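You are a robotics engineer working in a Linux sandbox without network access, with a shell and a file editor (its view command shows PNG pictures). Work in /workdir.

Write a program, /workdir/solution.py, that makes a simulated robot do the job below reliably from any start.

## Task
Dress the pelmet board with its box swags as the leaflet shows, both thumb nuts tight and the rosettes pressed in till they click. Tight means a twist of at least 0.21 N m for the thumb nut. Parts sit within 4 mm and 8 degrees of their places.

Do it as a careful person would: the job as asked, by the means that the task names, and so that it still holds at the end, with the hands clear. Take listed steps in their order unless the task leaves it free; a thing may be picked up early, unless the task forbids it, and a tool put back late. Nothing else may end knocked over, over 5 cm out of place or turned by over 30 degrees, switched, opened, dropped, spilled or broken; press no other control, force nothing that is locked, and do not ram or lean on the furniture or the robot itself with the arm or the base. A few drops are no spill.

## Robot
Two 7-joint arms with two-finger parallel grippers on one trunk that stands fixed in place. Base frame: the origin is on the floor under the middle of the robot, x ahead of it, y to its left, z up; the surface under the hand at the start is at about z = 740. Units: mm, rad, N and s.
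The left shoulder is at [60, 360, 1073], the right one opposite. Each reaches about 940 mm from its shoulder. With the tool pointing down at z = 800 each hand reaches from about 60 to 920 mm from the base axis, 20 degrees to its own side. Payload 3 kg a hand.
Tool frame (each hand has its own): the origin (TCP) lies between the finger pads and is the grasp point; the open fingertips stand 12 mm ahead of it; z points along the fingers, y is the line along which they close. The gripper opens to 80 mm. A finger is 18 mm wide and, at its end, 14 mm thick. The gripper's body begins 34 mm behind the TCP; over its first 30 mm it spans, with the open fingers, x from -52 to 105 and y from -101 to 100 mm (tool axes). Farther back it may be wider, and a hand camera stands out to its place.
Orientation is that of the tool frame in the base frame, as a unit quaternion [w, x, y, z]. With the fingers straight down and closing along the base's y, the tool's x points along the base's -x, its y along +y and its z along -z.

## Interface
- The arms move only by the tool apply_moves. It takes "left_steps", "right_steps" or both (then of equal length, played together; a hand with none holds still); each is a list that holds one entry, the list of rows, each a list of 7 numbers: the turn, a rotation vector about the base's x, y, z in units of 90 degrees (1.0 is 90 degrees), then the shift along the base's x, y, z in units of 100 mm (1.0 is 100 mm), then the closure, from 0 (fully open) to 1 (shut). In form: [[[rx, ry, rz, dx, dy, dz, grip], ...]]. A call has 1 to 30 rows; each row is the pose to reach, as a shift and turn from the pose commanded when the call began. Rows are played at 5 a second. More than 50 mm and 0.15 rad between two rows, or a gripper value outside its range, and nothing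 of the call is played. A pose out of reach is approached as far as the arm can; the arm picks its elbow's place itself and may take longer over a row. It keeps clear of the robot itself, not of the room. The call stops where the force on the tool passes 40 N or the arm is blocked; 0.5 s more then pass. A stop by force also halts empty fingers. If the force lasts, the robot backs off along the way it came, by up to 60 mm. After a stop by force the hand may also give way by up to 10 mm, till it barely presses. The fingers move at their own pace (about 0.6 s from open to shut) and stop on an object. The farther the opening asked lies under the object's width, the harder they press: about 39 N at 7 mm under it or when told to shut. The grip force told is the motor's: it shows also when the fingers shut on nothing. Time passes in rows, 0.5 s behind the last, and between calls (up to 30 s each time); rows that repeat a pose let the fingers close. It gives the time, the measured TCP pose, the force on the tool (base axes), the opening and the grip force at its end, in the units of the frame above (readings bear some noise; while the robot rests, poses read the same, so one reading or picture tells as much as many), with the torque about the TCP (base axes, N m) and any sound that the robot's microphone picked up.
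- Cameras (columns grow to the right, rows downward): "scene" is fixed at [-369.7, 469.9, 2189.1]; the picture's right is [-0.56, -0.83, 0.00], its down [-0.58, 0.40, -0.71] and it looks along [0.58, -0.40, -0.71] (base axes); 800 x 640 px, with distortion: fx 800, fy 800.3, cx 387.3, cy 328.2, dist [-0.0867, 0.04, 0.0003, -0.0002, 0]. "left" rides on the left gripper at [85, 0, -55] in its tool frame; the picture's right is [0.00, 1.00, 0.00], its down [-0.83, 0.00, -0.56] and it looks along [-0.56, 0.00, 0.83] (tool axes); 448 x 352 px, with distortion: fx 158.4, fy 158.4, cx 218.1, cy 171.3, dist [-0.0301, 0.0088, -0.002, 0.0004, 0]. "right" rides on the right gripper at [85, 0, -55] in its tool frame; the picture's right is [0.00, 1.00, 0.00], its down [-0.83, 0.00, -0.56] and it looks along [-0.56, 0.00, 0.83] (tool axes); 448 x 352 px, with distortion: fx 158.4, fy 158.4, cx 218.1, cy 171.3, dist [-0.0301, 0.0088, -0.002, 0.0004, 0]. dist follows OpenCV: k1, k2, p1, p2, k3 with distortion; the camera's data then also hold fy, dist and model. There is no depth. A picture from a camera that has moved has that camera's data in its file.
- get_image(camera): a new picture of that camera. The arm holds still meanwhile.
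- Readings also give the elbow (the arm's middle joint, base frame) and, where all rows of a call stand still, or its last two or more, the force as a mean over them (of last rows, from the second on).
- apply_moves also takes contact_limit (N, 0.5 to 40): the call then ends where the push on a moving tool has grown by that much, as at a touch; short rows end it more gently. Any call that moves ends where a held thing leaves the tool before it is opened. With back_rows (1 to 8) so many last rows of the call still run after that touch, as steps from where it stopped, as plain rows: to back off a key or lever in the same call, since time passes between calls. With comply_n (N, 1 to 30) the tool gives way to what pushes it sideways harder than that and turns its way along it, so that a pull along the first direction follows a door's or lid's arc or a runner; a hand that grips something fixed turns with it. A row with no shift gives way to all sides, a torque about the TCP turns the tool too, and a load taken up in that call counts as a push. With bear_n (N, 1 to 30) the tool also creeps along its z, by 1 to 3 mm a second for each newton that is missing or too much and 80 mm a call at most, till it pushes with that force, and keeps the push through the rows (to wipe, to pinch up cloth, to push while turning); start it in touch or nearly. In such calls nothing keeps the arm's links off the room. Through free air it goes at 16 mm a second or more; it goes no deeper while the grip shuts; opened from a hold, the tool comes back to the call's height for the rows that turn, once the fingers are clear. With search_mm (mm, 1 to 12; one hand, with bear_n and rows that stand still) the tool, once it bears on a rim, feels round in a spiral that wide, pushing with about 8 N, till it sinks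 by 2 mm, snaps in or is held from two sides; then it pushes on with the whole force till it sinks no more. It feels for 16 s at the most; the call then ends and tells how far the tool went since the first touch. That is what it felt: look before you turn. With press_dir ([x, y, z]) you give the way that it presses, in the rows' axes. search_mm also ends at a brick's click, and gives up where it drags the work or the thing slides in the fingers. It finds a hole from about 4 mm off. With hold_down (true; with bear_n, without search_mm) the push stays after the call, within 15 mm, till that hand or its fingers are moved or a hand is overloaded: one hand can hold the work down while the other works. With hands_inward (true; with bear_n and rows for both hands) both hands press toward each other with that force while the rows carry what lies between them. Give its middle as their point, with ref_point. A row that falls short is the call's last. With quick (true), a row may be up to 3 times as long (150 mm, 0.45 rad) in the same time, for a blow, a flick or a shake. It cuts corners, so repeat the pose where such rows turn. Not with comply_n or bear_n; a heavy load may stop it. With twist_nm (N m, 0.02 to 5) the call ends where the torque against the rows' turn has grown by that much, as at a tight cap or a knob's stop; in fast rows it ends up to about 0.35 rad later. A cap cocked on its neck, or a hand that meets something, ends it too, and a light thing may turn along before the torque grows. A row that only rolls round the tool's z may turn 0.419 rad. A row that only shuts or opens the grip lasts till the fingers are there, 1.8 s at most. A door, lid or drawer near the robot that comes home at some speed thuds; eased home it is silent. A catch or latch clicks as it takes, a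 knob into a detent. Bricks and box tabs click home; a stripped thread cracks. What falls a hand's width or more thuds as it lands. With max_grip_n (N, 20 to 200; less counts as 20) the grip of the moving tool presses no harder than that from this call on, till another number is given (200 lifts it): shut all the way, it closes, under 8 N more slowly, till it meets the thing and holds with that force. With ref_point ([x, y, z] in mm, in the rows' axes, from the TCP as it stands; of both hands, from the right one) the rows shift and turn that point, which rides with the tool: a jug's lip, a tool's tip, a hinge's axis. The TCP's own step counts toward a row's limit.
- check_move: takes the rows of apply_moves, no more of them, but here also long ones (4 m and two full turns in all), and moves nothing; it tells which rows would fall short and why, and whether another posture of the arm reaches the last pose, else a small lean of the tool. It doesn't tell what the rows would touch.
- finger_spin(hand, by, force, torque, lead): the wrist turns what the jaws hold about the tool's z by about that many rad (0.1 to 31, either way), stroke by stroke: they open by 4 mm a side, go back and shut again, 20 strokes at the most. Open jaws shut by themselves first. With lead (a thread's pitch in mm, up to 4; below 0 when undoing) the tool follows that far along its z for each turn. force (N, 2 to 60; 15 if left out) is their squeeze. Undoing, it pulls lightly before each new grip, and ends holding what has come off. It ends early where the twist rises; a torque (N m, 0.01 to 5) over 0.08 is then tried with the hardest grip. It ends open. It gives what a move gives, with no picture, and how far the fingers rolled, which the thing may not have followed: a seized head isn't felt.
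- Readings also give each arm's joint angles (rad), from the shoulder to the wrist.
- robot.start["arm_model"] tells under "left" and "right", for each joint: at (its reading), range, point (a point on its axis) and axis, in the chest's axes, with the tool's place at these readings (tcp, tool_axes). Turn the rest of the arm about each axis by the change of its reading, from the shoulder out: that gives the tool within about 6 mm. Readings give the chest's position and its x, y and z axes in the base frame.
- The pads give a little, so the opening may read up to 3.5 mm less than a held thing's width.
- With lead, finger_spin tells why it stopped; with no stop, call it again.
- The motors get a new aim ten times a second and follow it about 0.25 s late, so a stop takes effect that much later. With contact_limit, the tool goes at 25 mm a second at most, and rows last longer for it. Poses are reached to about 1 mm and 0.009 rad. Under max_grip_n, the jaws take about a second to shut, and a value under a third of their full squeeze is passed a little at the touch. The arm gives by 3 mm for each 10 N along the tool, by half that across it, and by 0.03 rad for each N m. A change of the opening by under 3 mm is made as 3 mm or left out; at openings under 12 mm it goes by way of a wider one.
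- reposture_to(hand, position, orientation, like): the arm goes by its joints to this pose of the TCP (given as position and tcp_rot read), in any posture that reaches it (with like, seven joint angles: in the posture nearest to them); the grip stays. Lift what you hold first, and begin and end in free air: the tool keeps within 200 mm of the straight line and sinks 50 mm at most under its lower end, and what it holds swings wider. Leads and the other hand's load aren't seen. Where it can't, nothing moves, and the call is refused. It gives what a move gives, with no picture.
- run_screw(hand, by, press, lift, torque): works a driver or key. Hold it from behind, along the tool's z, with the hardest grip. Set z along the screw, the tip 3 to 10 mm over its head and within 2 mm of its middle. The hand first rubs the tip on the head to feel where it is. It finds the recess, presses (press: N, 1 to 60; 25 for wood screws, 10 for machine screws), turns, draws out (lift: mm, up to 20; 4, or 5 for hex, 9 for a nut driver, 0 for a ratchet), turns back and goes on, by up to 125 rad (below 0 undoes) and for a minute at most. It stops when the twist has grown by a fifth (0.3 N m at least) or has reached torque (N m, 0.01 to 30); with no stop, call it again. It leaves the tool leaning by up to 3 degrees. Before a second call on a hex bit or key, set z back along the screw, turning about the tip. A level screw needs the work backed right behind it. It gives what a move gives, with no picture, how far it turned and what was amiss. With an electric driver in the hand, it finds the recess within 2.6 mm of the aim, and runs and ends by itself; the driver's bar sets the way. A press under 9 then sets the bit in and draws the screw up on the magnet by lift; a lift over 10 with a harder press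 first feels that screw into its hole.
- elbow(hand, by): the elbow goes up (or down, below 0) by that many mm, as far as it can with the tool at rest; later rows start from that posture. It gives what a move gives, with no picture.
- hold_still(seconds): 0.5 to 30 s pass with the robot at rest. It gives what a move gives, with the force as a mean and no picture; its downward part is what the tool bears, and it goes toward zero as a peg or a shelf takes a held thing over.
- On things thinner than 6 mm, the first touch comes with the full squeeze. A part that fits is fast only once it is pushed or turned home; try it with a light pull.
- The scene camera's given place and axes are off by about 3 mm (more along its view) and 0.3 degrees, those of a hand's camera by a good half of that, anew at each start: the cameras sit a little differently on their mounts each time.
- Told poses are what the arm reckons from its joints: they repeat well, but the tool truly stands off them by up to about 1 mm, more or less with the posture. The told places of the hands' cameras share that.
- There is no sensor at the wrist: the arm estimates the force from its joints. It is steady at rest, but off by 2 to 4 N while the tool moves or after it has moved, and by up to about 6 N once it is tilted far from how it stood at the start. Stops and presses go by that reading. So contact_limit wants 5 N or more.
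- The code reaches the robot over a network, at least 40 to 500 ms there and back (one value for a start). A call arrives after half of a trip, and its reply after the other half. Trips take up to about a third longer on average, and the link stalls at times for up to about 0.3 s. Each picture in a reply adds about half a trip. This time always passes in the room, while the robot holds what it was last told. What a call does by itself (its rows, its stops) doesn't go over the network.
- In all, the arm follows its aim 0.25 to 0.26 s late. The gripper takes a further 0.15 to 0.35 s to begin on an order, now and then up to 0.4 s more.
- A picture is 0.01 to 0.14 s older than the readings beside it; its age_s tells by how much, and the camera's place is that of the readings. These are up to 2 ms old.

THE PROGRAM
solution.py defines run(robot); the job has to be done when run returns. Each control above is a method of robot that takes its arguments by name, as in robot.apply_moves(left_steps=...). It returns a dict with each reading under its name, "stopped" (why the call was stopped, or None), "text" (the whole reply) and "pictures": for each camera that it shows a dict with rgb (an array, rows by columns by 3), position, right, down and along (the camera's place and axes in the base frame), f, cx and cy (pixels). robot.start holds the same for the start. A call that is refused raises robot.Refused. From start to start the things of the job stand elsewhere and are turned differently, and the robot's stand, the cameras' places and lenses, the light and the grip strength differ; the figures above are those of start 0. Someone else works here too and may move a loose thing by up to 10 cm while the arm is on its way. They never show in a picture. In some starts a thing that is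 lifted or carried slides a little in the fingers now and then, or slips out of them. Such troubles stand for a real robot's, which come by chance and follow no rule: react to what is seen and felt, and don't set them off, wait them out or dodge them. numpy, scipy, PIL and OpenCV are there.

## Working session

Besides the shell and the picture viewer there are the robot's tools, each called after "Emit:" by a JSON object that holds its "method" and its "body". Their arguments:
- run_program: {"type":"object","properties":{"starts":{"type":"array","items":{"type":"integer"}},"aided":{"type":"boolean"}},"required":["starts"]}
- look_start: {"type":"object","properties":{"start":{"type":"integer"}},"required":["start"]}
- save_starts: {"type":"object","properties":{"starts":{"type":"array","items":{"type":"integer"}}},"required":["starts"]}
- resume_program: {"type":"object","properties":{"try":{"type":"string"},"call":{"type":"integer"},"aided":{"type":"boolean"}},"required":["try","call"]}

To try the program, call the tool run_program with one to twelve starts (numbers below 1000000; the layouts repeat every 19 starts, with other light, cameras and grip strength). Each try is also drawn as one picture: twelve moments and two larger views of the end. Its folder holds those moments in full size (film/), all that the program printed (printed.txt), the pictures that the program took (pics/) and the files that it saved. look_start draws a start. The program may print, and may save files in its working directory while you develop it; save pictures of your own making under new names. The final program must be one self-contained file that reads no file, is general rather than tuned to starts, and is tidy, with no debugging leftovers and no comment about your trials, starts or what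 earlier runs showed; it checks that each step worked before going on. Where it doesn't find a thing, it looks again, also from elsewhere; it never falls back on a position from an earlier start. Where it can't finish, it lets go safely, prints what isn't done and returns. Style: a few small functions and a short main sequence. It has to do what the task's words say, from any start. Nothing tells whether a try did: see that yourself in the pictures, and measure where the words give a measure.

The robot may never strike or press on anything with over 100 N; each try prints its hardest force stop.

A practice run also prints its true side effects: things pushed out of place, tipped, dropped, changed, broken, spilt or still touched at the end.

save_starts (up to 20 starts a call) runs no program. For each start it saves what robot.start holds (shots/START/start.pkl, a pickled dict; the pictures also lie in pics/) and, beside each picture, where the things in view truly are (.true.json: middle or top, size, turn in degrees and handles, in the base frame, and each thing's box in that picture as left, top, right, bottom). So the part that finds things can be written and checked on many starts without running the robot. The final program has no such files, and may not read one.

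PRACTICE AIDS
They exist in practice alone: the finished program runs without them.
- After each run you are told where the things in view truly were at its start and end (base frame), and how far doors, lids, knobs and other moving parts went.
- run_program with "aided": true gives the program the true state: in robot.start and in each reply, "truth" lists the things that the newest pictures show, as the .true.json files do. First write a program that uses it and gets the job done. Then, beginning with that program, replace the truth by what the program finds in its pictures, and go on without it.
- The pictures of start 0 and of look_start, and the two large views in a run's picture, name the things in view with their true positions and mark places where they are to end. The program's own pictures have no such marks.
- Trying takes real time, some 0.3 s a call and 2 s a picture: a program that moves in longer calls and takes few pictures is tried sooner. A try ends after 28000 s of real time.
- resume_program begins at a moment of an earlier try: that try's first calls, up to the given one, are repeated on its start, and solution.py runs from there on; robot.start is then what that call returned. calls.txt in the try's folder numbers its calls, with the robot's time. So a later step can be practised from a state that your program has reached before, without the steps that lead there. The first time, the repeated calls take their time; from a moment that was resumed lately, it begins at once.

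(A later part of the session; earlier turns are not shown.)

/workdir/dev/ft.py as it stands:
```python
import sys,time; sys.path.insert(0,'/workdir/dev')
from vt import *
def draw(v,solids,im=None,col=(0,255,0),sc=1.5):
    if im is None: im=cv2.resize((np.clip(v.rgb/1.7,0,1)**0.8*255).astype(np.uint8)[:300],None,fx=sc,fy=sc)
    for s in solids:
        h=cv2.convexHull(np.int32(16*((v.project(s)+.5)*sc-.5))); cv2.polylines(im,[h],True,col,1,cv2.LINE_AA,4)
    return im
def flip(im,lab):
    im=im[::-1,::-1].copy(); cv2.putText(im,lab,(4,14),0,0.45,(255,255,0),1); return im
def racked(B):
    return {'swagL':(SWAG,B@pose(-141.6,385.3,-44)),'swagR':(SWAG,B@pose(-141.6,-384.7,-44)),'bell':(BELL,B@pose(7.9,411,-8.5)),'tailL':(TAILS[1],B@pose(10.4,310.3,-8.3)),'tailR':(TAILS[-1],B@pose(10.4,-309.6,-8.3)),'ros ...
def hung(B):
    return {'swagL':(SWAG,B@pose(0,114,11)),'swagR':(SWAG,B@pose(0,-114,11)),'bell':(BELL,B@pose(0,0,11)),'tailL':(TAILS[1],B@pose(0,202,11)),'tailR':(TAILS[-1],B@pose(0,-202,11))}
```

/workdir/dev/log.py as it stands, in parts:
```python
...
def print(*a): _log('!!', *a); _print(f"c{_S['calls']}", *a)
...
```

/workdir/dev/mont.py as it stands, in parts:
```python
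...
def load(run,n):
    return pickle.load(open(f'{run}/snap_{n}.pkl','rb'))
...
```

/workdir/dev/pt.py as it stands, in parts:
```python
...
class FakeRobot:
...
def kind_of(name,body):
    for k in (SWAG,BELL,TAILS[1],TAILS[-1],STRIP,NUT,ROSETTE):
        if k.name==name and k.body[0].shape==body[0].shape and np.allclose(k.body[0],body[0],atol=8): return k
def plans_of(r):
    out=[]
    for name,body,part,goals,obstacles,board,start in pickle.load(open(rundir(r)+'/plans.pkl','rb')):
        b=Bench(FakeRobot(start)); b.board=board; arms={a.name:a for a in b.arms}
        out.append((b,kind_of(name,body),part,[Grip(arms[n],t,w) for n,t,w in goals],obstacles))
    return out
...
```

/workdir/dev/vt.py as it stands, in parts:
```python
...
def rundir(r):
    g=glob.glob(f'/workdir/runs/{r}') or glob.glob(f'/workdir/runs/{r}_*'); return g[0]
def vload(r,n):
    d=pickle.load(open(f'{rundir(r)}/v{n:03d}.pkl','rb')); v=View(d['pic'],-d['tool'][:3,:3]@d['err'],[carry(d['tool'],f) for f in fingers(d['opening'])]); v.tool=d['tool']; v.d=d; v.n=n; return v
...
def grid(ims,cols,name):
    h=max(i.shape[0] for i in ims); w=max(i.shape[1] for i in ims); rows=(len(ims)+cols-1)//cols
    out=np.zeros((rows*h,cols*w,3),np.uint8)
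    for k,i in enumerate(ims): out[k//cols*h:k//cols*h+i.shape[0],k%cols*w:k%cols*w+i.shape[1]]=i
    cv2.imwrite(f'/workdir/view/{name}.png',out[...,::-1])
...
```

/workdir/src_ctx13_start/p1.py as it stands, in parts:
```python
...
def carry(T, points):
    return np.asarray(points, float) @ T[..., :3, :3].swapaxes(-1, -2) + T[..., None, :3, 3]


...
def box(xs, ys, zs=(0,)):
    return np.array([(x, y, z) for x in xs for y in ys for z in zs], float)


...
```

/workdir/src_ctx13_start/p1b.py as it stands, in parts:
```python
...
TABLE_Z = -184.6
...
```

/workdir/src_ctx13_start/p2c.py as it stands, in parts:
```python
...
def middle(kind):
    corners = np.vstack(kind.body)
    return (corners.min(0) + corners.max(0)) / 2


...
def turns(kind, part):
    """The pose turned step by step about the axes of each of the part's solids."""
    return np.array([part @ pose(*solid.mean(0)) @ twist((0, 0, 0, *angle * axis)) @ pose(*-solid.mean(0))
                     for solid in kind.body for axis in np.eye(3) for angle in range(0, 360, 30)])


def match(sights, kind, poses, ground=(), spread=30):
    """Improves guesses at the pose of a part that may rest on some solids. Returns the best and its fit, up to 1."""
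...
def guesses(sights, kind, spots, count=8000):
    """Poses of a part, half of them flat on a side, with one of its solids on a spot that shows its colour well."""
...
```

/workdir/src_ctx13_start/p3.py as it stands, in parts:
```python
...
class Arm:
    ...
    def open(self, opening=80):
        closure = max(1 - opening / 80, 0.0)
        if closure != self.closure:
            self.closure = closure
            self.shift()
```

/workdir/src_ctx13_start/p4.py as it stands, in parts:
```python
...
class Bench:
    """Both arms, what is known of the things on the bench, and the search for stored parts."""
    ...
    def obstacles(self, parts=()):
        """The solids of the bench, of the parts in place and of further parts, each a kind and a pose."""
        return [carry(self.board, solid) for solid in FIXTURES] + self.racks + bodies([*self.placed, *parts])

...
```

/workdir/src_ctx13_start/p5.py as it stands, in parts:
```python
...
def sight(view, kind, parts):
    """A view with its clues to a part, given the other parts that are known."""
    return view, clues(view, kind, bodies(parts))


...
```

```bash
cd /workdir && cat src/p6.py | tail -n +181; ls dev; cat dev/log.py dev/drop.py dev/x29.py dev/x31.py dev/x32.py
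```

```text
    arm.creep(start)
    arm.creep(end)


def loose_nuts(bench):
    """The nuts on the table, or else on top of the strip, or else one that had to be laid flat."""
    with suppress(Lost):
        return bench.find(NUT, [*TABLE_LOOKOUTS, *rack_lookouts(1, -1)], 2 - bench.count(NUT))
    for side in SIDES:
        view = bench.look_out(-20, side * STUD_Y)
        fits = search(view, NUT.shape, raised(bench.board, STRIP_SEAT + NUT_SEAT), (-30, 60), (-240, 240), [0])
        if nuts := [nut.pose for nut in fits if is_a(NUT, view, nut) and all(distance(nut.pose, T) > 20 for _, T in bench.placed)]:
            return nuts
    topple_nut(bench)
    return bench.find(NUT, TABLE_LOOKOUTS)


def turn_over(bench, load):
    """Passes an upturned nut to the other hand, which takes it from the other face and crosswise."""
    load.kind, load.held = NUT, load.held @ pose(z=-15, pitch=180, yaw=90)
    load.grip = load.grip._replace(tool=inv(load.held))
    return hand_over(load, Grip(bench.other(load.arm), NUT_GRIP, NUT_WIDTH), bench.placed)


def take_nut(bench, place):
    """Brings a nut to a place over the board, by way of the bare table. There it mends an awkward grip."""
    for _ in range(TRIES):
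        nut, *others = sorted(loose_nuts(bench), key=lambda T: bench.local(T)[0])
        load = grip_nut(bench, nut, place, [(NUT, other) for other in others])
        _, y, z = bench.local(nut)
        bare = bench.board @ pose(-150, y.clip(-60, 60), NUT.rest)
        first, aloft = load.origin @ load.grip.tool @ pose(z=-WAY_IN) @ inv(load.grip.tool), z > 0 or abs(y) > 200
        foot = at_height(first, place[2, 3]) if aloft else raised(bare, 30)
        load.carry(first, foot)
        if load.kind is UPTURNED_NUT:
            load.carry(at_height(foot, SWING_Z))
            load = turn_over(bench, load)
            load.swing(at_height(bare, SWING_Z))
        elif aloft or np.allclose(load.grip.tool, NUT_GRIP):
            load.carry(at_height(foot, place[2, 3]), place)
            return load
        load.set_down(bare)
    raise Trouble('the thumb nut cannot be gripped squarely')


def set_nut(bench, side):
    """Slips a nut over the plain end of a stud."""
    start = pose(0, side * STUD_Y, NUT_SEAT + THREAD_RUN)
    load = take_nut(bench, bench.board @ pose(STUD_X, 0, STRIP_SEAT + 28) @ start)
    seat = load.put_on(lambda view: see_strip(bench, view) @ start, engage=6)
    load.release()
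    check_placed(load.arm, NUT, seat)
    bench.placed.append((NUT, raised(seat, -THREAD_RUN)))


def tighten(bench, side):
    """Spins the nut down its stud, stroke by stroke, till the wrist feels it tight."""
    seat = bench.board @ pose(STUD_X, side * STUD_Y, STRIP_SEAT + NUT_SEAT)
    arm = bench.choose(bench.for_both(NUT_GRIP), seat).arm
    arm.open(46)
    arm.travel(raised(seat @ NUT_GRIP, 50))
    view = arm.look()
    nut = max((fit(view, NUT.shape, raised(seat, height), SEATED) for height in (0, THREAD_RUN)),
              key=lambda found: found.shares.mean())
    if not is_a(NUT, view, nut):
        raise Trouble('the thumb nut is not on its stud')
    axis = bench.board @ pose(*bench.local(nut.pose)) @ NUT_GRIP
    arm.creep(axis)
    for _ in range(6):
        stopped = arm.call('finger_spin', hand=arm.name, by=31, lead=THREAD_LEAD, torque=TIGHT, force=15)
        arm.closure = 1 - arm.opening / 80
        if stopped:
            break
        arm.move(at_height(axis, arm.tool[2, 3]))
    check_placed(arm, NUT, seat)
    if 'torque' not in str(stopped):
        raise Trouble('the thumb nut does not get tight')


def set_rosette(bench, side):
    """Takes a rosette by its arm and sets its peg into a square hole of the strip."""
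    socket = pose(SOCKET_X, side * SOCKET_Y, ROSETTE_SEAT)
    seat = bench.board @ pose(STUD_X, 0, STRIP_SEAT) @ socket
    before = seat @ pose(-10, -30 * side, 40)
    grips = [grip for lean in (0, -6) for grip in bench.for_both(pose(1.8, 0, -2.8, pitch=lean) @ pose(z=12) @ DOWN, 12.2)]
    try:
        part = max(bench.find(ROSETTE, rack_lookouts(-1, 1), 2 - bench.count(ROSETTE)), key=lambda T: distance(T, bench.board))
        grip = bench.choose(grips, part, seat)
        load = Load(ROSETTE, home_in(grip.arm, ROSETTE, part, raised(grip.tool, 50)), grip, touch=True)
        slant = [at_height(part @ pose(-way, -way * np.sign(bench.local(part)[1])), before[2, 3]) for way in (110, 170)]
        load.carry(raised(part, 22), raised(part, 80), *slant, before @ pose(-115), before)
    except Lost:
        load = retrieve(bench, ROSETTE, bench.for_both(pose(-29, 0, 1) @ DOWN, 12.2), before)
    bench.sounds.clear()
    seat = load.put_on(lambda view: see_strip(bench, view) @ socket, engage=10)
    load.release()
    check_placed(load.arm, ROSETTE, seat)
    bench.placed.append((ROSETTE, seat))


def press_rosette(bench, side):
    """Presses on the rosette's arm with the shut fingertips, ever harder, till it clicks."""
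    if bench.clicked():
        return
    seat = bench.board @ pose(STUD_X + SOCKET_X, side * SOCKET_Y, STRIP_SEAT + ROSETTE_SEAT)
    arm, tips, *_ = bench.choose(bench.for_both(pose(z=12) @ DOWN), seat)
    arm.travel(raised(seat @ tips, 30))
    arm.open(0)
    arm.creep(raised(seat @ tips, 7))
    arm.sink(10, force=5)
    for force in (12, 18, 27):
        if not bench.clicked():
            arm.bear(force)
    check_placed(arm, ROSETTE, seat)
    if not bench.clicked():
        raise Trouble('the rosette does not click in')


def attempt(step, bench, *arguments):
    """Does a step. Where that goes wrong, it puts down what is held and begins anew."""
    for tries_left in reversed(range(TRIES + 2)):
        try:
            return step(bench, *arguments)
        except Trouble as trouble:
            print(f'{trouble}; {tries_left} more tries')
            for arm in bench.arms:
                if arm.load:
                    with suppress(Trouble):
                        arm.load.put_back(bench.board)
            if not tries_left:
                raise


STEPS = [('finding the board', survey),
         ('drawing the strip forward', free_strip),
         ('the left swag', hang, SWAG, SWAG_Y, rack_lookouts(1)),
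         ('the right swag', hang, SWAG, -SWAG_Y, rack_lookouts(-1)),
         ('the bell', hang, BELL, 0, rack_lookouts(1, -1)),
         ('the left tail', hang, TAILS[1], TAIL_Y, rack_lookouts(1)),
         ('the right tail', hang, TAILS[-1], -TAIL_Y, rack_lookouts(-1)),
         ('the cover strip', lay_strip),
         ('the right thumb nut', set_nut, -1),
         ('tightening it', tighten, -1),
         ('the left thumb nut', set_nut, 1),
         ('tightening it', tighten, 1),
         ('the left rosette', set_rosette, 1),
         ('pressing it in', press_rosette, 1),
         ('the right rosette', set_rosette, -1),
         ('pressing it in', press_rosette, -1)]


def run(robot):
    bench = Bench(robot)
    for number, (_, step, *arguments) in enumerate(STEPS):
        try:
            attempt(step, bench, *arguments)
        except (Trouble, robot.Refused) as trouble:
            print(f'Gave up: {trouble}. Not done:', ', '.join(name for name, *_ in STEPS[number:]))
            break
    for arm in bench.arms:
        with suppress(Trouble, robot.Refused):
            arm.park()
b2.py
base.py
bias.py
build.sh
cal_body.py
drop.py
e1.py
e10.py
e11.py
e12.py
e13.py
e14.py
e15.py
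e16.py
e17.py
e18.py
e2.py
e20.py
e3.py
e4.py
e5.py
e6.py
e7.py
e8.py
e9.py
f.sh
ft.py
ft1.py
geo.py
log.py
m1.py
m2.py
m3.py
m4.py
mkset.py
mont.py
mv.py
ortho.py
pt.py
ra.sh
res.py
rl.sh
set1.pkl
show.py
sub.py
t1.py
t10.py
t11.py
t12.py
t13.py
t14.py
t15.py
t16.py
t17.py
t18.py
t19.py
t2.py
t20.py
t21.py
t22.py
t23.py
t3.py
t4.py
t5.py
t6.py
t7.py
t8.py
t9.py
t_ros.py
vt.py
vt_old.py
x1.py
x2.py
x20.py
x21.py
x22.py
x23.py
x24.py
x25.py
x26.py
x27.py
x28.py
x29.py
x30.py
x31.py
x32.py


# ================= development logging (not part of the final program) =================
import pickle, sys
np.set_printoptions(suppress=True, precision=2, linewidth=200)
_LOG = open('log.txt', 'w', buffering=1)
_print = print
def _log(*a): _print(*a, file=_LOG)
_S = {'n': 0, 'bench': None, 'calls': 0, 'truth': {}}
def _six(T): return np.r_[T[:3, 3], Rotation.from_matrix(T[:3, :3]).as_rotvec(degrees=True)]
def _loc(T):
    b = _S['bench']
    return _six(T if b is None or b.board is None else inv(b.board) @ T)
_call, _view, _fit, _attempt, _binit, _search = Arm.call, Arm.view, fit, attempt, Bench.__init__, search
def _Bench(self, robot):
    _binit(self, robot); _S['bench'] = self; _truth(self.arms[0], robot.start)
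Bench.__init__ = _Bench
def call(self, control, **a):
    try: r = _call(self, control, **a); _S['calls'] += 1
    except self.robot.Refused as e: _log('!! refused', control, e); raise
    l = self.reply; who = sys._getframe(2).f_code.co_name
    q = l[self.name + '_joint angles']
    if q[3] > 3.0 or control == 'reposture_to' and sys._getframe(2).f_code.co_name == 'travel': _log(f"      q c{_S['calls']} {who}", np.array(q), _loc(self.tool)[:3])
    if r or l.get('heard') or control == 'finger_spin' or who in ('sink', 'open', 'bear'):
        _log(f"  c{_S['calls']} t{l['clock']:.0f} {self.name[0]} {who}/{control[:6]}", _loc(self.tool @ DOWN), 'F', l[self.name + '_force'], 'o', self.opening, l.get('heard') or '', (r or '').replace('the force on the tool changed by as much as was asked', 'touch').replace('stopped in ', '').split(';')[0][:110], l.get('fingers rolled') or '')
    return r
def _truth(self, l):
    for t in l.get('truth', []):
        old = _S['truth'].setdefault(t['name'], [])
        c = np.r_[t['centre'], t['yaw'], t['tilt']]
        if not any(norm(o[:3] - c[:3]) < 1.5 and abs(o[4] - c[4]) < 1.5 for o in old):
            old.append(c)
            if _S['calls'] > 1: _log('      TRUTH', t['name'], c, 'tool', self.tool[:3, 3])
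Arm.call = call
def look(self):
    l = self.robot.get_image(camera=self.name); _S['calls'] += 1
    self.picture = l['pictures'][self.name]; old = self.tool
    self.tool = camera_pose(self.picture) @ self.mount
    if distance(old, self.tool) > 1.2: _log('      drift', _six(inv(old) @ self.tool))
    self.truth = l.get('truth'); _truth(self, l)
    return self.view()
Arm.look = look
def view(self):
    v = _view(self); _S['n'] += 1; v.n = _S['n']
    pickle.dump(dict(pic=self.picture, tool=self.tool, err=self.eye_error(), hand=self.name, opening=self.opening, board=_S['bench'].board, truth=getattr(self, 'truth', None)), open(f'v{v.n:03d}.pkl', 'wb'))
    return v
Arm.view = view
def fit(view, shape, guess, slack):
    f = _fit(view, shape, guess, slack); who = sys._getframe(1).f_code.co_name
    if who == '<listcomp>': who = 'measure'
    if who == '<genexpr>': who = 'view' if shape is OPEN_PADS else 'onstud'
    if slack is FIRM: who = 'firm'
    if who not in ('search', 'view', 'is_a', 'firm'):
        _log(f"  c{_S['calls']} v{view.n} {who}", 'at', _loc(f.pose) if who not in ('measure', 'firm') else '', 'moved', _six(inv(guess) @ f.pose), f.shares)
        _S.setdefault('fits', []).append((view.n, who, [tuple(o) for o in shape], guess, slack, f.pose)); pickle.dump(_S['fits'], open('fits.pkl', 'wb'))
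    return f
def search(view, shape, *a, **k):
    r = _search(view, shape, *a, **k)
    if sys._getframe(2).f_code.co_name != '<listcomp>': _log(f"  c{_S['calls']} v{view.n} search", ' | '.join(f'{_loc(f.pose)[[0, 1, 5]].round(1)} {f.shares.round(1)}' for f in r[:3]))
    return r
def attempt(step, bench, *a):
    _log('==', step.__name__, [getattr(x, 'name', x) for x in a[:2]], 'call', _S['calls'])
    r = _attempt(step, bench, *a)
    if step is survey: _log('   board', _six(bench.board), 'eye', [arm.eye_error() for arm in bench.arms])
    return r
def print(*a): _log('!!', *a); _print(f"c{_S['calls']}", *a)
_measure = Load.measure
def measure(self, view):
    _S.setdefault('held', []).append((view.n, self.kind.name, self.arm.name, self.held.copy(), self.arm.opening)); pickle.dump(_S['held'], open('held.pkl', 'wb'))
    return _measure(self, view)
Load.measure = measure
import time
_find_fallen, _plan, _recheck, _match, _sight = find_fallen, plan, recheck, match, sight
def _desc(kind, T):
    L = inv(_S['bench'].board) @ T
    return f"centre {carry(L, middle(kind))[0].round(0)} up {L[2, :3].round(2)}"
def _true(kind, T):
    c = carry(T, middle(kind))[0]; ts = [t for arm in _S['bench'].arms for t in getattr(arm, 'truth', None) or [] if kind.name in t['name']]
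    if not ts: return ''
    t = min(ts, key=lambda t: norm(t['centre'] - c))
    return f"TRUE {carry(inv(_S['bench'].board), t['centre'])[0].round(0)} tilt {t['tilt']} vs {np.degrees(np.arccos(T[2, 2])):.0f}"
def sight(view, kind, parts):
    _S['parts'] = [(k.name, k.body, T) for k, T in parts]; return _sight(view, kind, parts)
def match(sights, kind, poses, *a, **k):
    t = time.process_time(); T, q = _match(sights, kind, poses, *a, **k)
    _log(f"  c{_S['calls']} match v{[v.n for v, _ in sights]} q {q:.2f}", _desc(kind, T), _true(kind, T), ('moved %s' % _six(inv(poses[0]) @ T).round(1)) if len(poses) < 9 else '', f'{time.process_time() - t:.0f}s')
    _S.setdefault('matches', []).append(([v.n for v, _ in sights], kind.name, kind.body, None, T, poses[0], [np.int8(c[0] * 100) for _, c in sights], _S.get('parts'), [v.in_front for v, _ in sights])); pickle.dump(_S['matches'], open('matches.pkl', 'wb'))
    return T, q
def recheck(kind, part, sights, plane):
    T = _recheck(kind, part, sights, plane)
    _log(f"  c{_S['calls']} match v{[v.n for v, _ in sights]} RE", _desc(kind, T), _true(kind, T), 'moved %s' % _six(inv(part) @ T).round(0))
    _S.setdefault('matches', []).append(([v.n for v, _ in sights], kind.name, kind.body, None, T, part, [np.int8(c[0] * 100) for _, c in sights], _S.get('parts'), [v.in_front for v, _ in sights])); pickle.dump(_S['matches'], open('matches.pkl', 'wb'))
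    return T
def plan(bench, kind, part, goals, obstacles):
    t = time.process_time()
    _S.setdefault('plans', []).append((kind.name, kind.body, part, [(g.arm.name, g.tool, g.width) for g in goals], obstacles, bench.board, {k: bench.arms[0].robot.start[k] for k in bench.arms[0].robot.start if k != 'truth'})); pickle.dump(_S['plans'], open('plans.pkl', 'wb'))
    chain, route = _plan(bench, kind, part, goals, obstacles)
    _log('   PLAN', [(g.arm.name[0] + 'L' * g.loose, g.tool[:3, 3].round(0).tolist(), g.tool[:3, 2].round(1).tolist(), round(g.width)) for g in chain], 'down', (part @ chain[0].tool)[:3, 2].round(2), 'out', (_S['bench'].local(route[1]) - _S['bench'].local(part)).round(0), f'{time.process_time() - t:.0f}s')
    return chain, route

_move0 = Arm.move
def _audit(self, goal, stride=40, **options):
    b = _S['bench']
    if b.board is not None and min(goal[2, 3], self.tool[2, 3]) < SAFE_Z + 20 and stride > 5 and 'contact_limit' not in options:
        sh, tu = gap(self.tool, goal); n = int(norm(sh) / 12) + 2; Ts = np.tile(self.tool, (n, 1, 1))
        for k, a in enumerate(np.linspace(0, 1, n)): Ts[k, :3, 3] += a * sh; Ts[k, :3, :3] = Rotation.from_rotvec(a * tu, degrees=True).as_matrix() @ self.tool[:3, :3]
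        c = clearance(PALM, Ts, b.obstacles())
        if c.min() < 5: _log(f"   TIGHT c{_S['calls']} {sys._getframe(1).f_code.co_name}/{sys._getframe(2).f_code.co_name} {c.min():.0f} at", _loc(Ts[c.argmin()])[:3].round(0))
    return _move0(self, goal, stride, **options)
Arm.move = _audit


# ================= drop injector (experiments only) =================
import zlib
_D = {'plan': {}, 'rng': None}
_LEN = {'swag': 380, 'bell': 530, 'tail': 250, 'cover strip': 370, 'thumb nut': 520, 'rosette': 480}
_move = Arm.move
def _drop_move(self, goal, stride=40, **options):
    load = self.load
    if load is None or sys._getframe(1).f_code.co_name != 'carry' or sys._getframe(2).f_code.co_name in ('retrieve', 'clear_nuts'): return _move(self, goal, stride, **options)
    if not hasattr(load, 'left'):
        load.left = _D['rng'].uniform(*_D.get('range', (0.12, 1))) * _LEN[load.kind.name] if _D['plan'].pop(load.kind.name, 0) else 1e9
    d = distance(self.tool, goal)
    if d < load.left: load.left -= d; return _move(self, goal, stride, **options)
    shift, turn = gap(self.tool, goal); rows = int(max(d / 35, norm(turn) / 7)) + 1
    whole = np.r_[turn / 90, shift / 100]; at = int(load.left / d * rows); loose = 1 - min(load.grip.width + 14, 80) / 80
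    path = [(whole * min(r, at + 2, rows) / rows).tolist() + [loose if r > at else 1.0] for r in range(1, at + 5)]
    self.call('apply_moves', **{self.name + '_steps': [path]})
    self.call('hold_still', seconds=1.5)
    _log('   DROP', load.kind.name, 'near', _loc(self.tool @ load.held)[:3].round(0), 'call', _S['calls'])
    self.closure = loose; self.open(0)
    raise Trouble('the held thing left the tool')
Arm.move = _drop_move
def _seed(robot): _D['rng'] = np.random.default_rng(zlib.crc32(np.asarray(robot.start['pictures']['right']['position']).tobytes()))
def _run(robot, steps, names):
    _seed(robot); bench = Bench(robot)
    for number in steps:
        _, step, *a = STEPS[number]
        name = a[0].name if step is hang else {lay_strip: 'cover strip', set_nut: 'thumb nut', set_rosette: 'rosette'}.get(step)
        _D['plan'] = {name: 1} if name in names else {}; _D['kind'] = None
        if step in (tighten, press_rosette) and _D.get('failed') == number - 1: continue
        try: attempt(step, bench, *a)
        except (Trouble, Enough) as t:
            _print('GAVE UP', number, t); _D['kind'] = None; _D['failed'] = number
            if number < 8: break
    else: _print('ALL DONE')
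_retrieve = retrieve
class Enough(Exception): pass
def retrieve(bench, kind, *a):
    _D['n'] = _D.get('n', 0) + 1 if _D.get('kind') is kind else 1
    _D['kind'] = kind
    if _D['n'] > 2: raise Enough('enough')
    return _retrieve(bench, kind, *a)

# ================= repeated drops of one part (experiments only) =================
def _again(bench, number, drops, seed, span=(0.05, 1)):
    _, step, *a = STEPS[number]; rng = _D['rng'] = np.random.default_rng(seed); st = {'left': drops, 'route': None}
    put_on = Load.put_on
    def patched(load, *b, **k):
        if st['route'] is None: st['route'] = [T for T in load.route if bench.local(T)[2] > -175][1:]
        else:
            view = load.arm.look(); before = load.held
            try: load.measure(view)
            except Trouble as t: _log('!! MEASURE', t); raise
            _log('   HELD', _true(load.kind, load.arm.tool @ load.held), 'est', carry(inv(bench.board) @ load.arm.tool @ load.held, middle(load.kind))[0].round(0))
        if st['left'] == 0: return put_on(load, *b, **k)
        st['left'] -= 1; route = st['route']; legs = np.array([distance(p, q) for p, q in zip(route, route[1:])])
        at = rng.uniform(*span) * legs.sum(); first = np.searchsorted(legs.cumsum(), at)
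        load.left = 1e9; load.carry(*route[first:][::-1]); load.left = at - legs[:first].sum(); load.carry(*route[first + 1:])
    Load.put_on = patched
    find = Bench.find
    def only_one(self, kind, lookouts, count=1):
        if kind is ROSETTE and st['route'] is not None: raise Lost('dropped')
        return find(self, kind, lookouts, count)
    Bench.find = only_one
    try:
        fails = 0
        while fails < 3:
            try: _D['n'] = 0; step(bench, *a); _print('PLACED after', drops - st['left'], 'drops'); return True
            except Trouble as t:
                fails = 0 if 'left the tool' in str(t) else fails + 1 + ('out of reach' in str(t)) * 0.6 - ('drawn out' in str(t)) * 0.4
                print(t)
                for arm in bench.arms:
                    if arm.load:
                        with suppress(Trouble): arm.load.put_back(bench.board)
        _print('LOST after', drops - st['left'], 'drops')
    finally: Load.put_on = put_on; Bench.find = find

def _drops(robot, firsts, last, per=2, most=5):
    global print
    _seed(robot); rng = _D['rng']; first = rng.choice(firsts); bench = Bench(robot); print = lambda *a: _log('!!', *a)
    for number, (_, step, *a) in enumerate(STEPS[:last + 1]):
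        if number < first or step in (tighten, press_rosette): attempt(step, bench, *a); continue
        _log('== AGAIN', STEPS[number][0]); _print(STEPS[number][0], end=': ')
        most -= per
        if not _again(bench, number, per, rng.integers(1000)) or most <= 0: break

def run(robot): _drops(robot, (4, 5, 6, 5, 6), 6, 1, 3)
```

```bash
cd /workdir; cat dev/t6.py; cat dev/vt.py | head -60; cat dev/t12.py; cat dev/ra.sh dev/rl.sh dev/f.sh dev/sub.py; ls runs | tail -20
```

```text
from pt import *
import re
def redo(r,last,name,placed):
    V=[vload(r,n) for n in range(last-6,last+1)]; B=V[0].d['board']; H=hung(B); kind=H[name][0]
    b=Bench(FakeRobot(plans_of('047_start1')[0][0].arms[0].robot.start)); b.board=B; parts=[H[p] for p in placed]; side=np.sign(round(b.local(H[name][1])[1]))
    for v,y in zip(V,(400,110,-110,-400)):
        stored = (STRIP, NUT) if abs(y) < 250 else (SWAG, BELL, TAILS[np.sign(y)], ROSETTE)
        parts += [(o, T) for o in stored if o is not kind or side * y < 0 for T in b.spot(o, v, y)]
    spots = carry(B, box(range(-240, 120, 10), range(-620, 620, 10), np.arange(TABLE_Z, 50, 10)))
    out=[]
    for k in (7,7):
        S=[sight(v,kind,parts) for v in V[:k]]; t=time.time(); T,q=match(S,kind,guesses(S,kind,spots),b.obstacles(parts))
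        out.append('q %.2f %s tilt %.0f %.0fs'%(q,carry(inv(B)@T,middle(kind))[0].round(0),np.degrees(np.arccos(T[2,2])),time.time()-t))
    tr=[l for l in open(rundir(r)+'/log.txt') if f'{last}] q' in l][0]
    print(r,last,name,*out,re.search(r'TRUE.*? vs',tr).group(0))
    return flip(draw(V[4],[carry(T,s) for s in kind.body],sc=1),r)
S=['swagL','swagR']
if __name__=='__main__':
  grid([redo('047_start0',62,'tailR',S+['bell','tailL']),redo('047_start2',60,'tailL',S+['bell']),redo('047_start3',40,'bell',S),redo('047_start6',38,'bell',S),redo('047_start6',55,'bell',S),redo('047_start1',60,'tailL',S+['bell']),redo('046_start1',93,'tailL',S+['bell']),redo('047_start2',38,'bell',S),redo('047_start0',38,'bell',S)],3,'a')
import sys,pickle,glob,numpy as np,cv2
np.set_printoptions(suppress=True,precision=2,linewidth=170)
sys.path.insert(0,'/workdir/dev')
from mont import mont,load,bright
src=''.join(open(f'/workdir/src/{n}.py').read() for n in ('p1','p1b','p2','p2b','p2c','p2d') if glob.glob(f'/workdir/src/{n}.py'))
exec(src)
def tcp(state,h):
    T=pose(*state[h+'_position']); q=state[h+'_tcp_rot']; T[:3,:3]=Rotation.from_quat([*q[1:],q[0]]).as_matrix(); return T
def six(T): return np.r_[T[:3,3],Rotation.from_matrix(T[:3,:3]).as_rotvec(degrees=True)]
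def overlay(view,items,sc=3,crop=True,pad=25,lab='',chan=None,size=None):
    im=(np.clip(view.rgb/1.7,0,1)**0.8*255).astype(np.uint8)
    if chan is not None:
        c=view.rgb@np.array(COLOURS[chan]); im=np.repeat(np.clip(128+c*200,0,255).astype(np.uint8)[...,None],3,2)
    pts=[]
    for shape,T in items:
        for o in shape:
            p,n,off,c=edges(view,o,T,2.5); px=view.project(carry(T,p)); pts.append(np.c_[px,(c>0.03)&(abs(off)<1)])
    pts=np.vstack(pts) if pts else np.zeros((0,3))
    x0,y0,x1,y1=0,0,448,300
    if crop and len(pts):
        x0,y0=np.maximum(pts[:,:2].min(0)-pad,0).astype(int); x1,y1=np.minimum(pts[:,:2].max(0)+pad,(448,300)).astype(int)
    if size: sc=min(size[0]/(x1-x0),size[1]/(y1-y0))
    im=cv2.resize(im[y0:y1,x0:x1],None,fx=sc,fy=sc,interpolation=cv2.INTER_CUBIC)
    for u,v,ok in pts:
        cv2.circle(im,(int(round(((u-x0+.5)*sc-.5)*16)),int(round(((v-y0+.5)*sc-.5)*16))),18,(0,255,0) if ok else (0,160,255),-1,cv2.LINE_AA,4)
    im=im[::-1,::-1].copy(); cv2.putText(im,lab,(4,14),0,0.45,(255,255,0),1)
    return im
def start(n): return pickle.load(open(f'/workdir/shots/{n}/start.pkl','rb'))

def rundir(r):
    g=glob.glob(f'/workdir/runs/{r}') or glob.glob(f'/workdir/runs/{r}_*'); return g[0]
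def vload(r,n):
    d=pickle.load(open(f'{rundir(r)}/v{n:03d}.pkl','rb')); v=View(d['pic'],-d['tool'][:3,:3]@d['err'],[carry(d['tool'],f) for f in fingers(d['opening'])]); v.tool=d['tool']; v.d=d; v.n=n; return v
def fits_of(r): return [(n,who,[Outline(*o) for o in sh],g,sl,p) for n,who,sh,g,sl,p in pickle.load(open(f'{rundir(r)}/fits.pkl','rb'))]
def grid(ims,cols,name):
    h=max(i.shape[0] for i in ims); w=max(i.shape[1] for i in ims); rows=(len(ims)+cols-1)//cols
    out=np.zeros((rows*h,cols*w,3),np.uint8)
    for k,i in enumerate(ims): out[k//cols*h:k//cols*h+i.shape[0],k%cols*w:k%cols*w+i.shape[1]]=i
    cv2.imwrite(f'/workdir/view/{name}.png',out[...,::-1])
def show(r,ns,name='a',cols=2,size=(700,480),crop=True,chan=None,first=True):
    F=fits_of(r); ims=[]
    for n in ns:
        v=vload(r,n); items=[];seen=set()
        for m,who,sh,g,sl,p in F:
            if m==n and not (first and who in seen): items.append((sh,p)); seen.add(who)
        ims.append(overlay(v,items,crop=crop and bool(items),lab=f'{r} v{n}',size=size,chan=chan))
    grid(ims,cols,name)
def raw(r,n,sc=1.7,box=None):
    v=vload(r,n); im=(np.clip(v.rgb/1.7,0,1)**0.8*255).astype(np.uint8)[:290][::-1,::-1]
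    if box: im=im[box[1]:box[3],box[0]:box[2]]
    im=cv2.resize(im,None,fx=sc,fy=sc,interpolation=cv2.INTER_CUBIC).copy(); cv2.putText(im,f'{r} v{n}',(4,14),0,0.45,(255,255,0),1); return im
from pt import *
START=plans_of('047_start1')[0][0].arms[0].robot.start
b=Bench(FakeRobot(START)); B=b.board=pose(736.9,-150.3,924.6)
R=racked(B); H=hung(B); b.racks=[carry(P,s) for k,P in R.values() for s in k.rack]+[carry(B@pose(46.5,y,-102.3),s) for y in (-404,-476) for s in ROSETTE.rack]
b.placed=list(H.values())+[(STRIP,B@pose(STUD_X,0,STRIP_SEAT))]+[(NUT,B@pose(STUD_X,s*110,37.3)) for s in SIDES]
def check(name,kind,tool,route):
    out=[]
    for a,c in zip(route,route[1:]):
        Ts=np.array([pose(*(c-a)[:3,3]*s)@a for s in np.linspace(0,1,30)])
        out.append('%.0f/%.0f'%(clearance(PALM,Ts@tool,b.obstacles()).min(),clearance(kind.body,Ts,b.obstacles()).min()))
    print(name,out)
for side,y in ((1,-404),(1,-476),(-1,-404),(-1,-476)):
  for lean in (0,-6):
    part=B@pose(46.5,y,-102.3); seat=B@pose(STUD_X+SOCKET_X,side*SOCKET_Y,STRIP_SEAT+4); before=seat@pose(-10,-30*side,40)
    check(f'ros {side} {y} {lean}',ROSETTE,pose(1.8,0,-2.8,pitch=lean)@pose(z=12)@DOWN,[raised(part,22),raised(part,80),at_height(part@pose(-110,110),before[2,3]),at_height(part@pose(-170,170),before[2,3]),before@pose(-115),before])
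g=Grip(b.arms[0],inv(inv(NUT_GRIP)@pose(z=-15,pitch=180,yaw=90)),29); t=Grip(b.arms[1],NUT_GRIP,29)
for G,T in ((g,t),(g._replace(arm=b.arms[1]),t._replace(arm=b.arms[0]))):
    m=meeting(G,T); print(None if m is None else [(m@x.tool)[:3].round(1).tolist() for x in (G,T)], clearance(hand(29),T.tool[None],[carry(G.tool,s) for s in fingers(29)+PALM]))
print(len(square_grips(ROSETTE)[0]),np.unique(square_grips(ROSETTE)[1]))
#!/bin/sh
# compact recovery story: ra.sh RUN "starts" [width]
for s in $2; do echo "--- $s"; awk '/AGAIN/{p=1} p' /workdir/runs/$1_start$s/log.txt | grep -E "DROP|match.*([0-9], [0-9]+, [0-9]+, [0-9]+, [0-9]+, [0-9]+\])|PLAN|!!|row [0-9]|AGAIN|HELD" | grep -vE "sink/|bear/|!! the held" | sed -E 's/up \[[^]]*\] TRUE/T/; s/ [0-9]+s$//; s/centre //; s/moved.*//; s/, \[[-0-9., ]*\], ([0-9]+\))/ \1/g; s/ call [0-9]+//; s/HELD.*/HELD/' | /workdir/dev/f.sh ${3:-125} | tr -d "'," | head -${4:-22}; done
#!/bin/sh
# recovery lines of a run
for d in /workdir/runs/$1*; do echo "--- $(basename $d)"; grep -E "DROP|match|PLAN|!!|row [0-9]" $d/log.txt | grep -v "sink/" | sed -E 's/match v\[[0-9, ]*, ([0-9]+)\]/m v\1/; s/ +/ /g; s/\.0([],])/\1/g; s/\[ /[/g; s/\. / /g' | cut -c1-${2:-170}; done
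#!/bin/sh
sed -E 's/ +/ /g; s/\.0([],])/\1/g; s/\[ /[/g; s/\. / /g; s/match v\[[0-9, ]*, ([0-9]+)\]/m v\1/; s/stopped in row//; s/the force on the tool (passed its limit|changed by as much as was asked)/FORCE/; s/\(the readings.*stop\)//' | cut -c1-${1:-170}
def _p(f): return '/workdir/' + (f if '.' in f else f'src/{f}.py')
def sub(f,a,b):
    f=_p(f); s=open(f).read(); assert s.count(a)==1,(f,a,s.count(a)); open(f,'w').write(s.replace(a,b))
def between(f,a,b,new):
    f=_p(f); s=open(f).read(); assert s.count(a)==1,(f,a,s.count(a)); i=s.index(a); k=s.index(b,i) if b else len(s); open(f,'w').write(s[:i]+new+s[k:])
059_start216
060_start213
061_start213
062_start213
063_start0
063_start1
063_start15
063_start2
063_start3
063_start4
063_start5
063_start6
064_start1
064_start15
064_start2
064_start3
064_start5
064_start7
064_start8
064_start9
```

```bash
cd /workdir && dev/ra.sh 064 "3 9" 170 40
```

```text
--- 3
== AGAIN the bell
 DROP bell near [-70 69 20.]
 c169 m v38 q 0.63 [-72 102 -132.] T [-74 102 -135.] tilt 18 vs 21 
 PLAN [(r [-29 0 -6] 58) (l [-32 0 -101] 56) (r [-13 0 5] 48)] down [0.44 0.14 -0.89] out [-34 -3 28.]
 HELD
== AGAIN the left tail
 DROP tail near [-70 202 21.]
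 c283 m v61 q 0.68 [-74 101 -175.] T [-75 101 -176.] tilt 79 vs 80 
 PLAN [(rL [-30 -24 -17] 47)] down [0.26 0.34 -0.91] out [-71 -7 23.]
 c293 t697 r open/apply_ [-81.58 34.18 -135.36 23.61 -12.75 -21.54] F [-0.3 0.9 -1.1] o 37.0 row 1 (right hand): FORCE at 40 N  
 c294 t699 r move/apply_ [-91.96 28.45 -127.46 22.9 -11.35 -21.65] F [-1.1 -0.3 1.4] o 0.0 row 4 (right hand): touch 
!!  4 (right hand): FORCE
 c325 m v72 q 0.72 [-91 97 -175.] T [-94 98 -175.] tilt 79 vs 80 
 PLAN [(rL [-37 -2 -86] 64)] down [0.43 -0.48 -0.76] out [-57 10 20.]
!! the tail had to be drawn out of a corner
 c370 m v83 q 0.44 [-155 109 -169.] T [-153 108 -171.] tilt 82 vs 85 
 PLAN [(l [-38 -0 -67] 62) (r [-14 0 5] 50)] down [0.05 -0.08 -1 ] out [-1 2 30.]
 HELD
== AGAIN the right tail
 DROP tail near [-70 -231 19.]
 c461 m v103 q 0.72 [-54 -203 -178.] T [-56 -203 -178.] tilt 77 vs 76 
 PLAN [(rL [-30 23 -3] 30)] down [0.2 -0.53 -0.82] out [-90 11 21.]
 c471 t1219 r move/apply_ [-121.1 -121.97 -136.9 -32.34 -12.27 0.21] F [-1.8 0.3 -1.5] o 5.7 row 1 (right hand): the held thing left the tool 
!!  1 (right hand): the held thing left the tool
 c505 m v114 q 0.65 [-4 -189 -178.] T [-7 -190 -178.] tilt 77 vs 76 
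 PLAN [(lL [-39 21 3] 20)] down [0.52 -0.46 -0.72] out [-146 9 19.]
 c515 t1376 l open/apply_ [-59.58 -128.43 -121.4 -33.57 -30.6 13.53] F [-0.4 -1.4 4.4] o 0.0 row 2 (left hand): FORCE at 49 N  
!! the fingers missed the tail
 c552 m v125 q 0.60 [-7 -192 -175.] T [-6 -197 -178.] tilt 77 vs 76 
 PLAN [(rL [-21 30 1] 15)] down [0.46 0.07 -0.88] out [-136 -1 32.]
!! the tail had to be drawn out of a corner
 c594 m v136 q 0.15 [-154 -199 -168.] T [-150 -201 -172.] tilt 69 vs 70 
!! the tail is not to be found on the bench
 c622 m v146 q 0.16 [-154 -199 -168.] T [-150 -201 -172.] tilt 69 vs 68 
!! the tail is not to be found on the bench
--- 9
== AGAIN the right tail
 DROP tail near [-70 -202 21.]
 c213 m v45 q 0.11 [3 -149 70.] T [-108 -128 -130.] tilt 90 vs 47 
!! the tail is not to be found on the bench
 c239 m v55 q 0.10 [-0 -163 68.] T [-108 -128 -130.] tilt 90 vs 44 
!! the tail is not to be found on the bench
 c263 m v65 q 0.12 [1 -159 68.] T [-108 -128 -130.] tilt 90 vs 48 
!! the tail is not to be found on the bench
```

```bash
cd /workdir && cat dev/pt.py; cat dev/t19.py; ls runs/*/matches.pkl | wc -l; python3 - <<'E'
import pickle,glob
for f in sorted(glob.glob('runs/*/matches.pkl')):
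    M=pickle.load(open(f,'rb'))
    n=[(m[1][:4],m[0][-1]) for m in M if len(m[0])>4 and len(m)>7 and m[7] is not None]
    if n: print(f[5:-12],len(M[0]),n)
E
```

```text
import sys,time,os; sys.path.insert(0,'/workdir/dev')
from ft import *
exec(''.join(open(f'/workdir/src/{n}.py').read() for n in ('p3','p4','p5','p6')))
class FakeRobot:
    def __init__(s,start): s.start=start
def kind_of(name,body):
    for k in (SWAG,BELL,TAILS[1],TAILS[-1],STRIP,NUT,ROSETTE):
        if k.name==name and k.body[0].shape==body[0].shape and np.allclose(k.body[0],body[0],atol=8): return k
def plans_of(r):
    out=[]
    for name,body,part,goals,obstacles,board,start in pickle.load(open(rundir(r)+'/plans.pkl','rb')):
        b=Bench(FakeRobot(start)); b.board=board; arms={a.name:a for a in b.arms}
        out.append((b,kind_of(name,body),part,[Grip(arms[n],t,w) for n,t,w in goals],obstacles))
    return out
def wire(solids,board,cols,name='a',span=(-260,120,-250,250),sc=1.6):
    ims=[]
    x0,x1,y0,y1=span
    for proj,size in ((lambda p:np.c_[y1-p[:,1],x1-p[:,0]],(y1-y0,x1-x0)),(lambda p:np.c_[p[:,0]-x0,180-p[:,2]],(x1-x0,380))):
        im=np.full((int(size[1]*sc),int(size[0]*sc),3),255,np.uint8)
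        for ss,c in zip(solids,cols):
            for s in ss:
                h=cv2.convexHull(np.int32(16*sc*proj(carry(inv(board),s)))); cv2.polylines(im,[h],True,c,1,cv2.LINE_AA,4)
        ims.append(im)
    return ims
from vt import *
import sys
def wire(v,body,T,pad=14,size=300,lab=''):
    im=(np.clip(v.rgb/1.7,0,1)**0.8*255).astype(np.uint8); P=[v.project(carry(T,s)) for s in body]; A=np.vstack(P)
    c=(A.min(0)+A.max(0))/2; h=int(np.ptp(A,axis=0).max()/2+pad); x0,y0=(c-h).astype(int); sc=size/(2*h)
    im=cv2.warpAffine(im,np.float32([[sc,0,(0.5-x0)*sc-.5],[0,sc,(0.5-y0)*sc-.5]]),(size,size),flags=cv2.INTER_CUBIC)
    for p in P: cv2.polylines(im,[cv2.convexHull(np.int32(((p-(x0,y0)+.5)*sc-.5)*16))],True,(0,255,255),1,cv2.LINE_AA,4)
    im=im[::-1,::-1].copy(); cv2.putText(im,lab,(4,14),0,0.45,(255,0,0),1); return im
if __name__=='__main__':
    r='058_start221'; M=pickle.load(open(f'{rundir(r)}/matches.pkl','rb')); ims=[]
    for m in M:
        if m[0][-1] in (81,98):
            for n in m[0][-3:]+[m[0][-1]+1]: ims.append(wire(vload(r,n),m[2],m[4],lab=f'v{n}'))
    grid(ims,4,'a')
63
048_start0 9 [('bell', 38), ('bell', 39), ('bell', 52), ('bell', 53), ('tail', 79), ('tail', 80), ('tail', 93), ('tail', 94), ('tail', 104)]
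048_start2 9 [('bell', 38), ('bell', 39), ('tail', 60), ('tail', 61), ('tail', 77), ('tail', 78), ('tail', 91), ('tail', 92)]
048_start3 9 [('bell', 38), ('bell', 51), ('bell', 64)]
048_start5 9 [('bell', 34), ('bell', 35), ('bell', 48), ('bell', 49), ('bell', 62), ('bell', 63)]
048_start6 9 [('bell', 38), ('bell', 39), ('bell', 52), ('bell', 65)]
048_start7 9 [('bell', 39), ('bell', 40), ('tail', 61), ('tail', 62), ('tail', 78), ('tail', 88)]
051_start0 9 [('bell', 38), ('tail', 62), ('tail', 73), ('tail', 83)]
051_start10 9 [('bell', 38), ('tail', 57), ('tail', 74), ('tail', 84)]
051_start11 9 [('bell', 39), ('bell', 53), ('bell', 67)]
051_start2 9 [('bell', 38), ('tail', 60), ('tail', 70), ('tail', 81)]
051_start5 9 [('bell', 38), ('bell', 51), ('bell', 64)]
051_start7 9 [('bell', 41), ('bell', 58), ('bell', 72), ('tail', 91), ('tail', 101), ('tail', 111)]
051_start8 9 [('bell', 38), ('bell', 55), ('tail', 74), ('tail', 84), ('tail', 94)]
051_start9 9 [('bell', 38), ('tail', 60), ('tail', 70), ('tail', 80)]
052_start1 9 [('thum', 60), ('thum', 68), ('rose', 89), ('rose', 102)]
052_start12 9 [('thum', 58), ('thum', 66), ('rose', 87), ('rose', 101)]
052_start3 9 [('thum', 56), ('thum', 64), ('thum', 79), ('thum', 87), ('rose', 101), ('rose', 120), ('rose', 134)]
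052_start4 9 [('thum', 60), ('thum', 68), ('rose', 83), ('rose', 96), ('rose', 117), ('rose', 131)]
052_start6 9 [('thum', 60), ('thum', 68), ('rose', 91), ('rose', 104)]
053_start13 9 [('tail', 40), ('tail', 55)]
053_start15 9 [('thum', 65)]
053_start17 9 [('thum', 65), ('thum', 77), ('thum', 89), ('thum', 101), ('thum', 113), ('rose', 135), ('rose', 144)]
053_start4 9 [('tail', 40), ('thum', 83), ('thum', 94), ('thum', 105), ('thum', 116), ('thum', 127), ('thum', 138), ('rose', 162)]
054_start12 9 [('rose', 90), ('rose', 103)]
054_start15 9 [('rose', 77), ('rose', 90)]
054_start17 9 [('rose', 121), ('rose', 134)]
054_start3 9 [('rose', 82), ('rose', 95)]
054_start6 9 [('rose', 86), ('rose', 100)]
055_start1 9 [('rose', 86), ('rose', 99)]
055_start12 9 [('rose', 63), ('rose', 88), ('rose', 101)]
055_start3 9 [('rose', 88), ('rose', 101)]
055_start6 9 [('rose', 83), ('rose', 96)]
055_start8 9 [('rose', 83), ('rose', 104)]
055_start9 9 [('rose', 193), ('rose', 206)]
058_start216 9 [('tail', 40), ('tail', 50), ('tail', 60), ('tail', 70), ('tail', 80)]
058_start221 9 [('rose', 81), ('rose', 98), ('rose', 116), ('rose', 129), ('rose', 142), ('rose', 155)]
060_start213 9 [('rose', 23), ('rose', 36)]
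061_start213 9 [('rose', 9), ('rose', 24), ('rose', 35), ('rose', 43), ('rose', 58), ('rose', 73)]
062_start213 9 [('rose', 9), ('rose', 28), ('rose', 36), ('rose', 47), ('rose', 58), ('rose', 73), ('rose', 81)]
063_start0 9 [('swag', 25), ('swag', 40), ('swag', 51), ('swag', 61)]
063_start1 9 [('swag', 27), ('swag', 38), ('swag', 53), ('swag', 73), ('swag', 83), ('swag', 94), ('swag', 105)]
063_start15 9 [('swag', 27), ('swag', 38), ('swag', 55), ('swag', 66), ('swag', 77), ('swag', 87)]
063_start2 9 [('swag', 30), ('swag', 41), ('swag', 55), ('swag', 66), ('swag', 77), ('swag', 95), ('swag', 109)]
063_start3 9 [('swag', 25), ('swag', 35)]
063_start4 9 [('swag', 25), ('swag', 36), ('swag', 46)]
063_start5 9 [('swag', 25), ('swag', 36), ('swag', 46)]
063_start6 9 [('swag', 25), ('swag', 37), ('swag', 47)]
064_start1 9 [('tail', 45), ('tail', 56), ('tail', 67), ('tail', 78), ('tail', 89)]
064_start15 9 [('tail', 43), ('tail', 53)]
064_start2 9 [('tail', 45), ('tail', 56), ('tail', 67), ('tail', 78)]
064_start3 9 [('bell', 38), ('tail', 61), ('tail', 72), ('tail', 83), ('tail', 103), ('tail', 114), ('tail', 125), ('tail', 136), ('tail', 146)]
064_start5 9 [('bell', 38), ('tail', 61), ('tail', 84), ('tail', 95)]
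064_start7 9 [('tail', 40), ('tail', 51)]
064_start8 9 [('tail', 40), ('tail', 51), ('tail', 62)]
064_start9 9 [('tail', 45), ('tail', 55), ('tail', 65)]
```

```bash
cd /workdir && cat > dev/t24.py <<'E'
from pt import *
START=plans_of('047_start1')[0][0].arms[0].robot.start
def cases(runs):
    for r in runs:
        for m in pickle.load(open(rundir(r)+'/matches.pkl','rb')):
            if len(m[0])>4: yield r,m
def setup(r,m):
    V=[vload(r,n) for n in m[0]]; B=V[0].d['board']; kind=kind_of(m[1],m[2])
    parts=[(kind_of(n,b),T) for n,b,T in m[7]]
    b=Bench(FakeRobot(START)); b.board=B
    R=racked(B); b.racks=[carry(P,s) for k,P in R.values() for s in k.rack]
    ts=[t for v in V for t in v.d['truth'] or [] if kind.name in t['name']]
    return V,B,kind,parts,b,ts
def truth_of(ts,parts,kind,B):
    known=[carry(T,middle(k))[0] for k,T in parts if k.name==kind.name]
    ts=[t for t in ts if all(norm(t['centre']-c)>25 for c in known)]
    if not ts: return None
    t=min(ts,key=lambda t:t['centre'][2]); return carry(inv(B),t['centre'])[0],t['tilt']
def redo(r,m):
    V,B,kind,parts,b,ts=setup(r,m)
    spots = carry(B, box(range(-240, 120, 10), range(-620, 620, 10), np.arange(TABLE_Z, 50, 10)))
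    S=[sight(v,kind,parts) for v in V]; t=time.time()
    T0,q0=match(S[:4],kind,guesses(S[:4],kind,spots),b.obstacles(parts))
    T,q=match(S,kind,np.r_[turns(kind,T0),guesses(S,kind,spots)],b.obstacles(parts))
    c=carry(inv(B)@T,middle(kind))[0]; c0=carry(inv(B)@T0,middle(kind))[0]; tr=truth_of(ts,parts,kind,B); tilt=np.degrees(np.arccos(T[2,2]))
    print(r[:3],r[9:],m[0][-1],kind.name[:4],'q %.2f/%.2f'%(q0,q),c.round(0),'t%.0f'%tilt, 'none' if tr is None else 'err %.0f/%.0f dt %.0f'%(norm(c0-tr[0]),norm(c-tr[0]),tilt-tr[1]),flush=True)
    return V,S,T,kind
if __name__=='__main__':
    r='064_start9'; m=next(cases([r]))[1]; V,B,kind,parts,b,ts=setup(r,m); ims=[]
    for v in V[1:3]+V[4:]:
        c=sight(v,kind,parts)[1]; a=raw(r,v.n,1.1); k=np.uint8(np.dstack([128+127*c[0]]*3))[:290][::-1,::-1]
        ims+= [a,cv2.resize(k,None,fx=1.1,fy=1.1)]
    grid(ims[2:],4,'a')
E
cd dev && python3 t24.py
```

```text
(no output)
```

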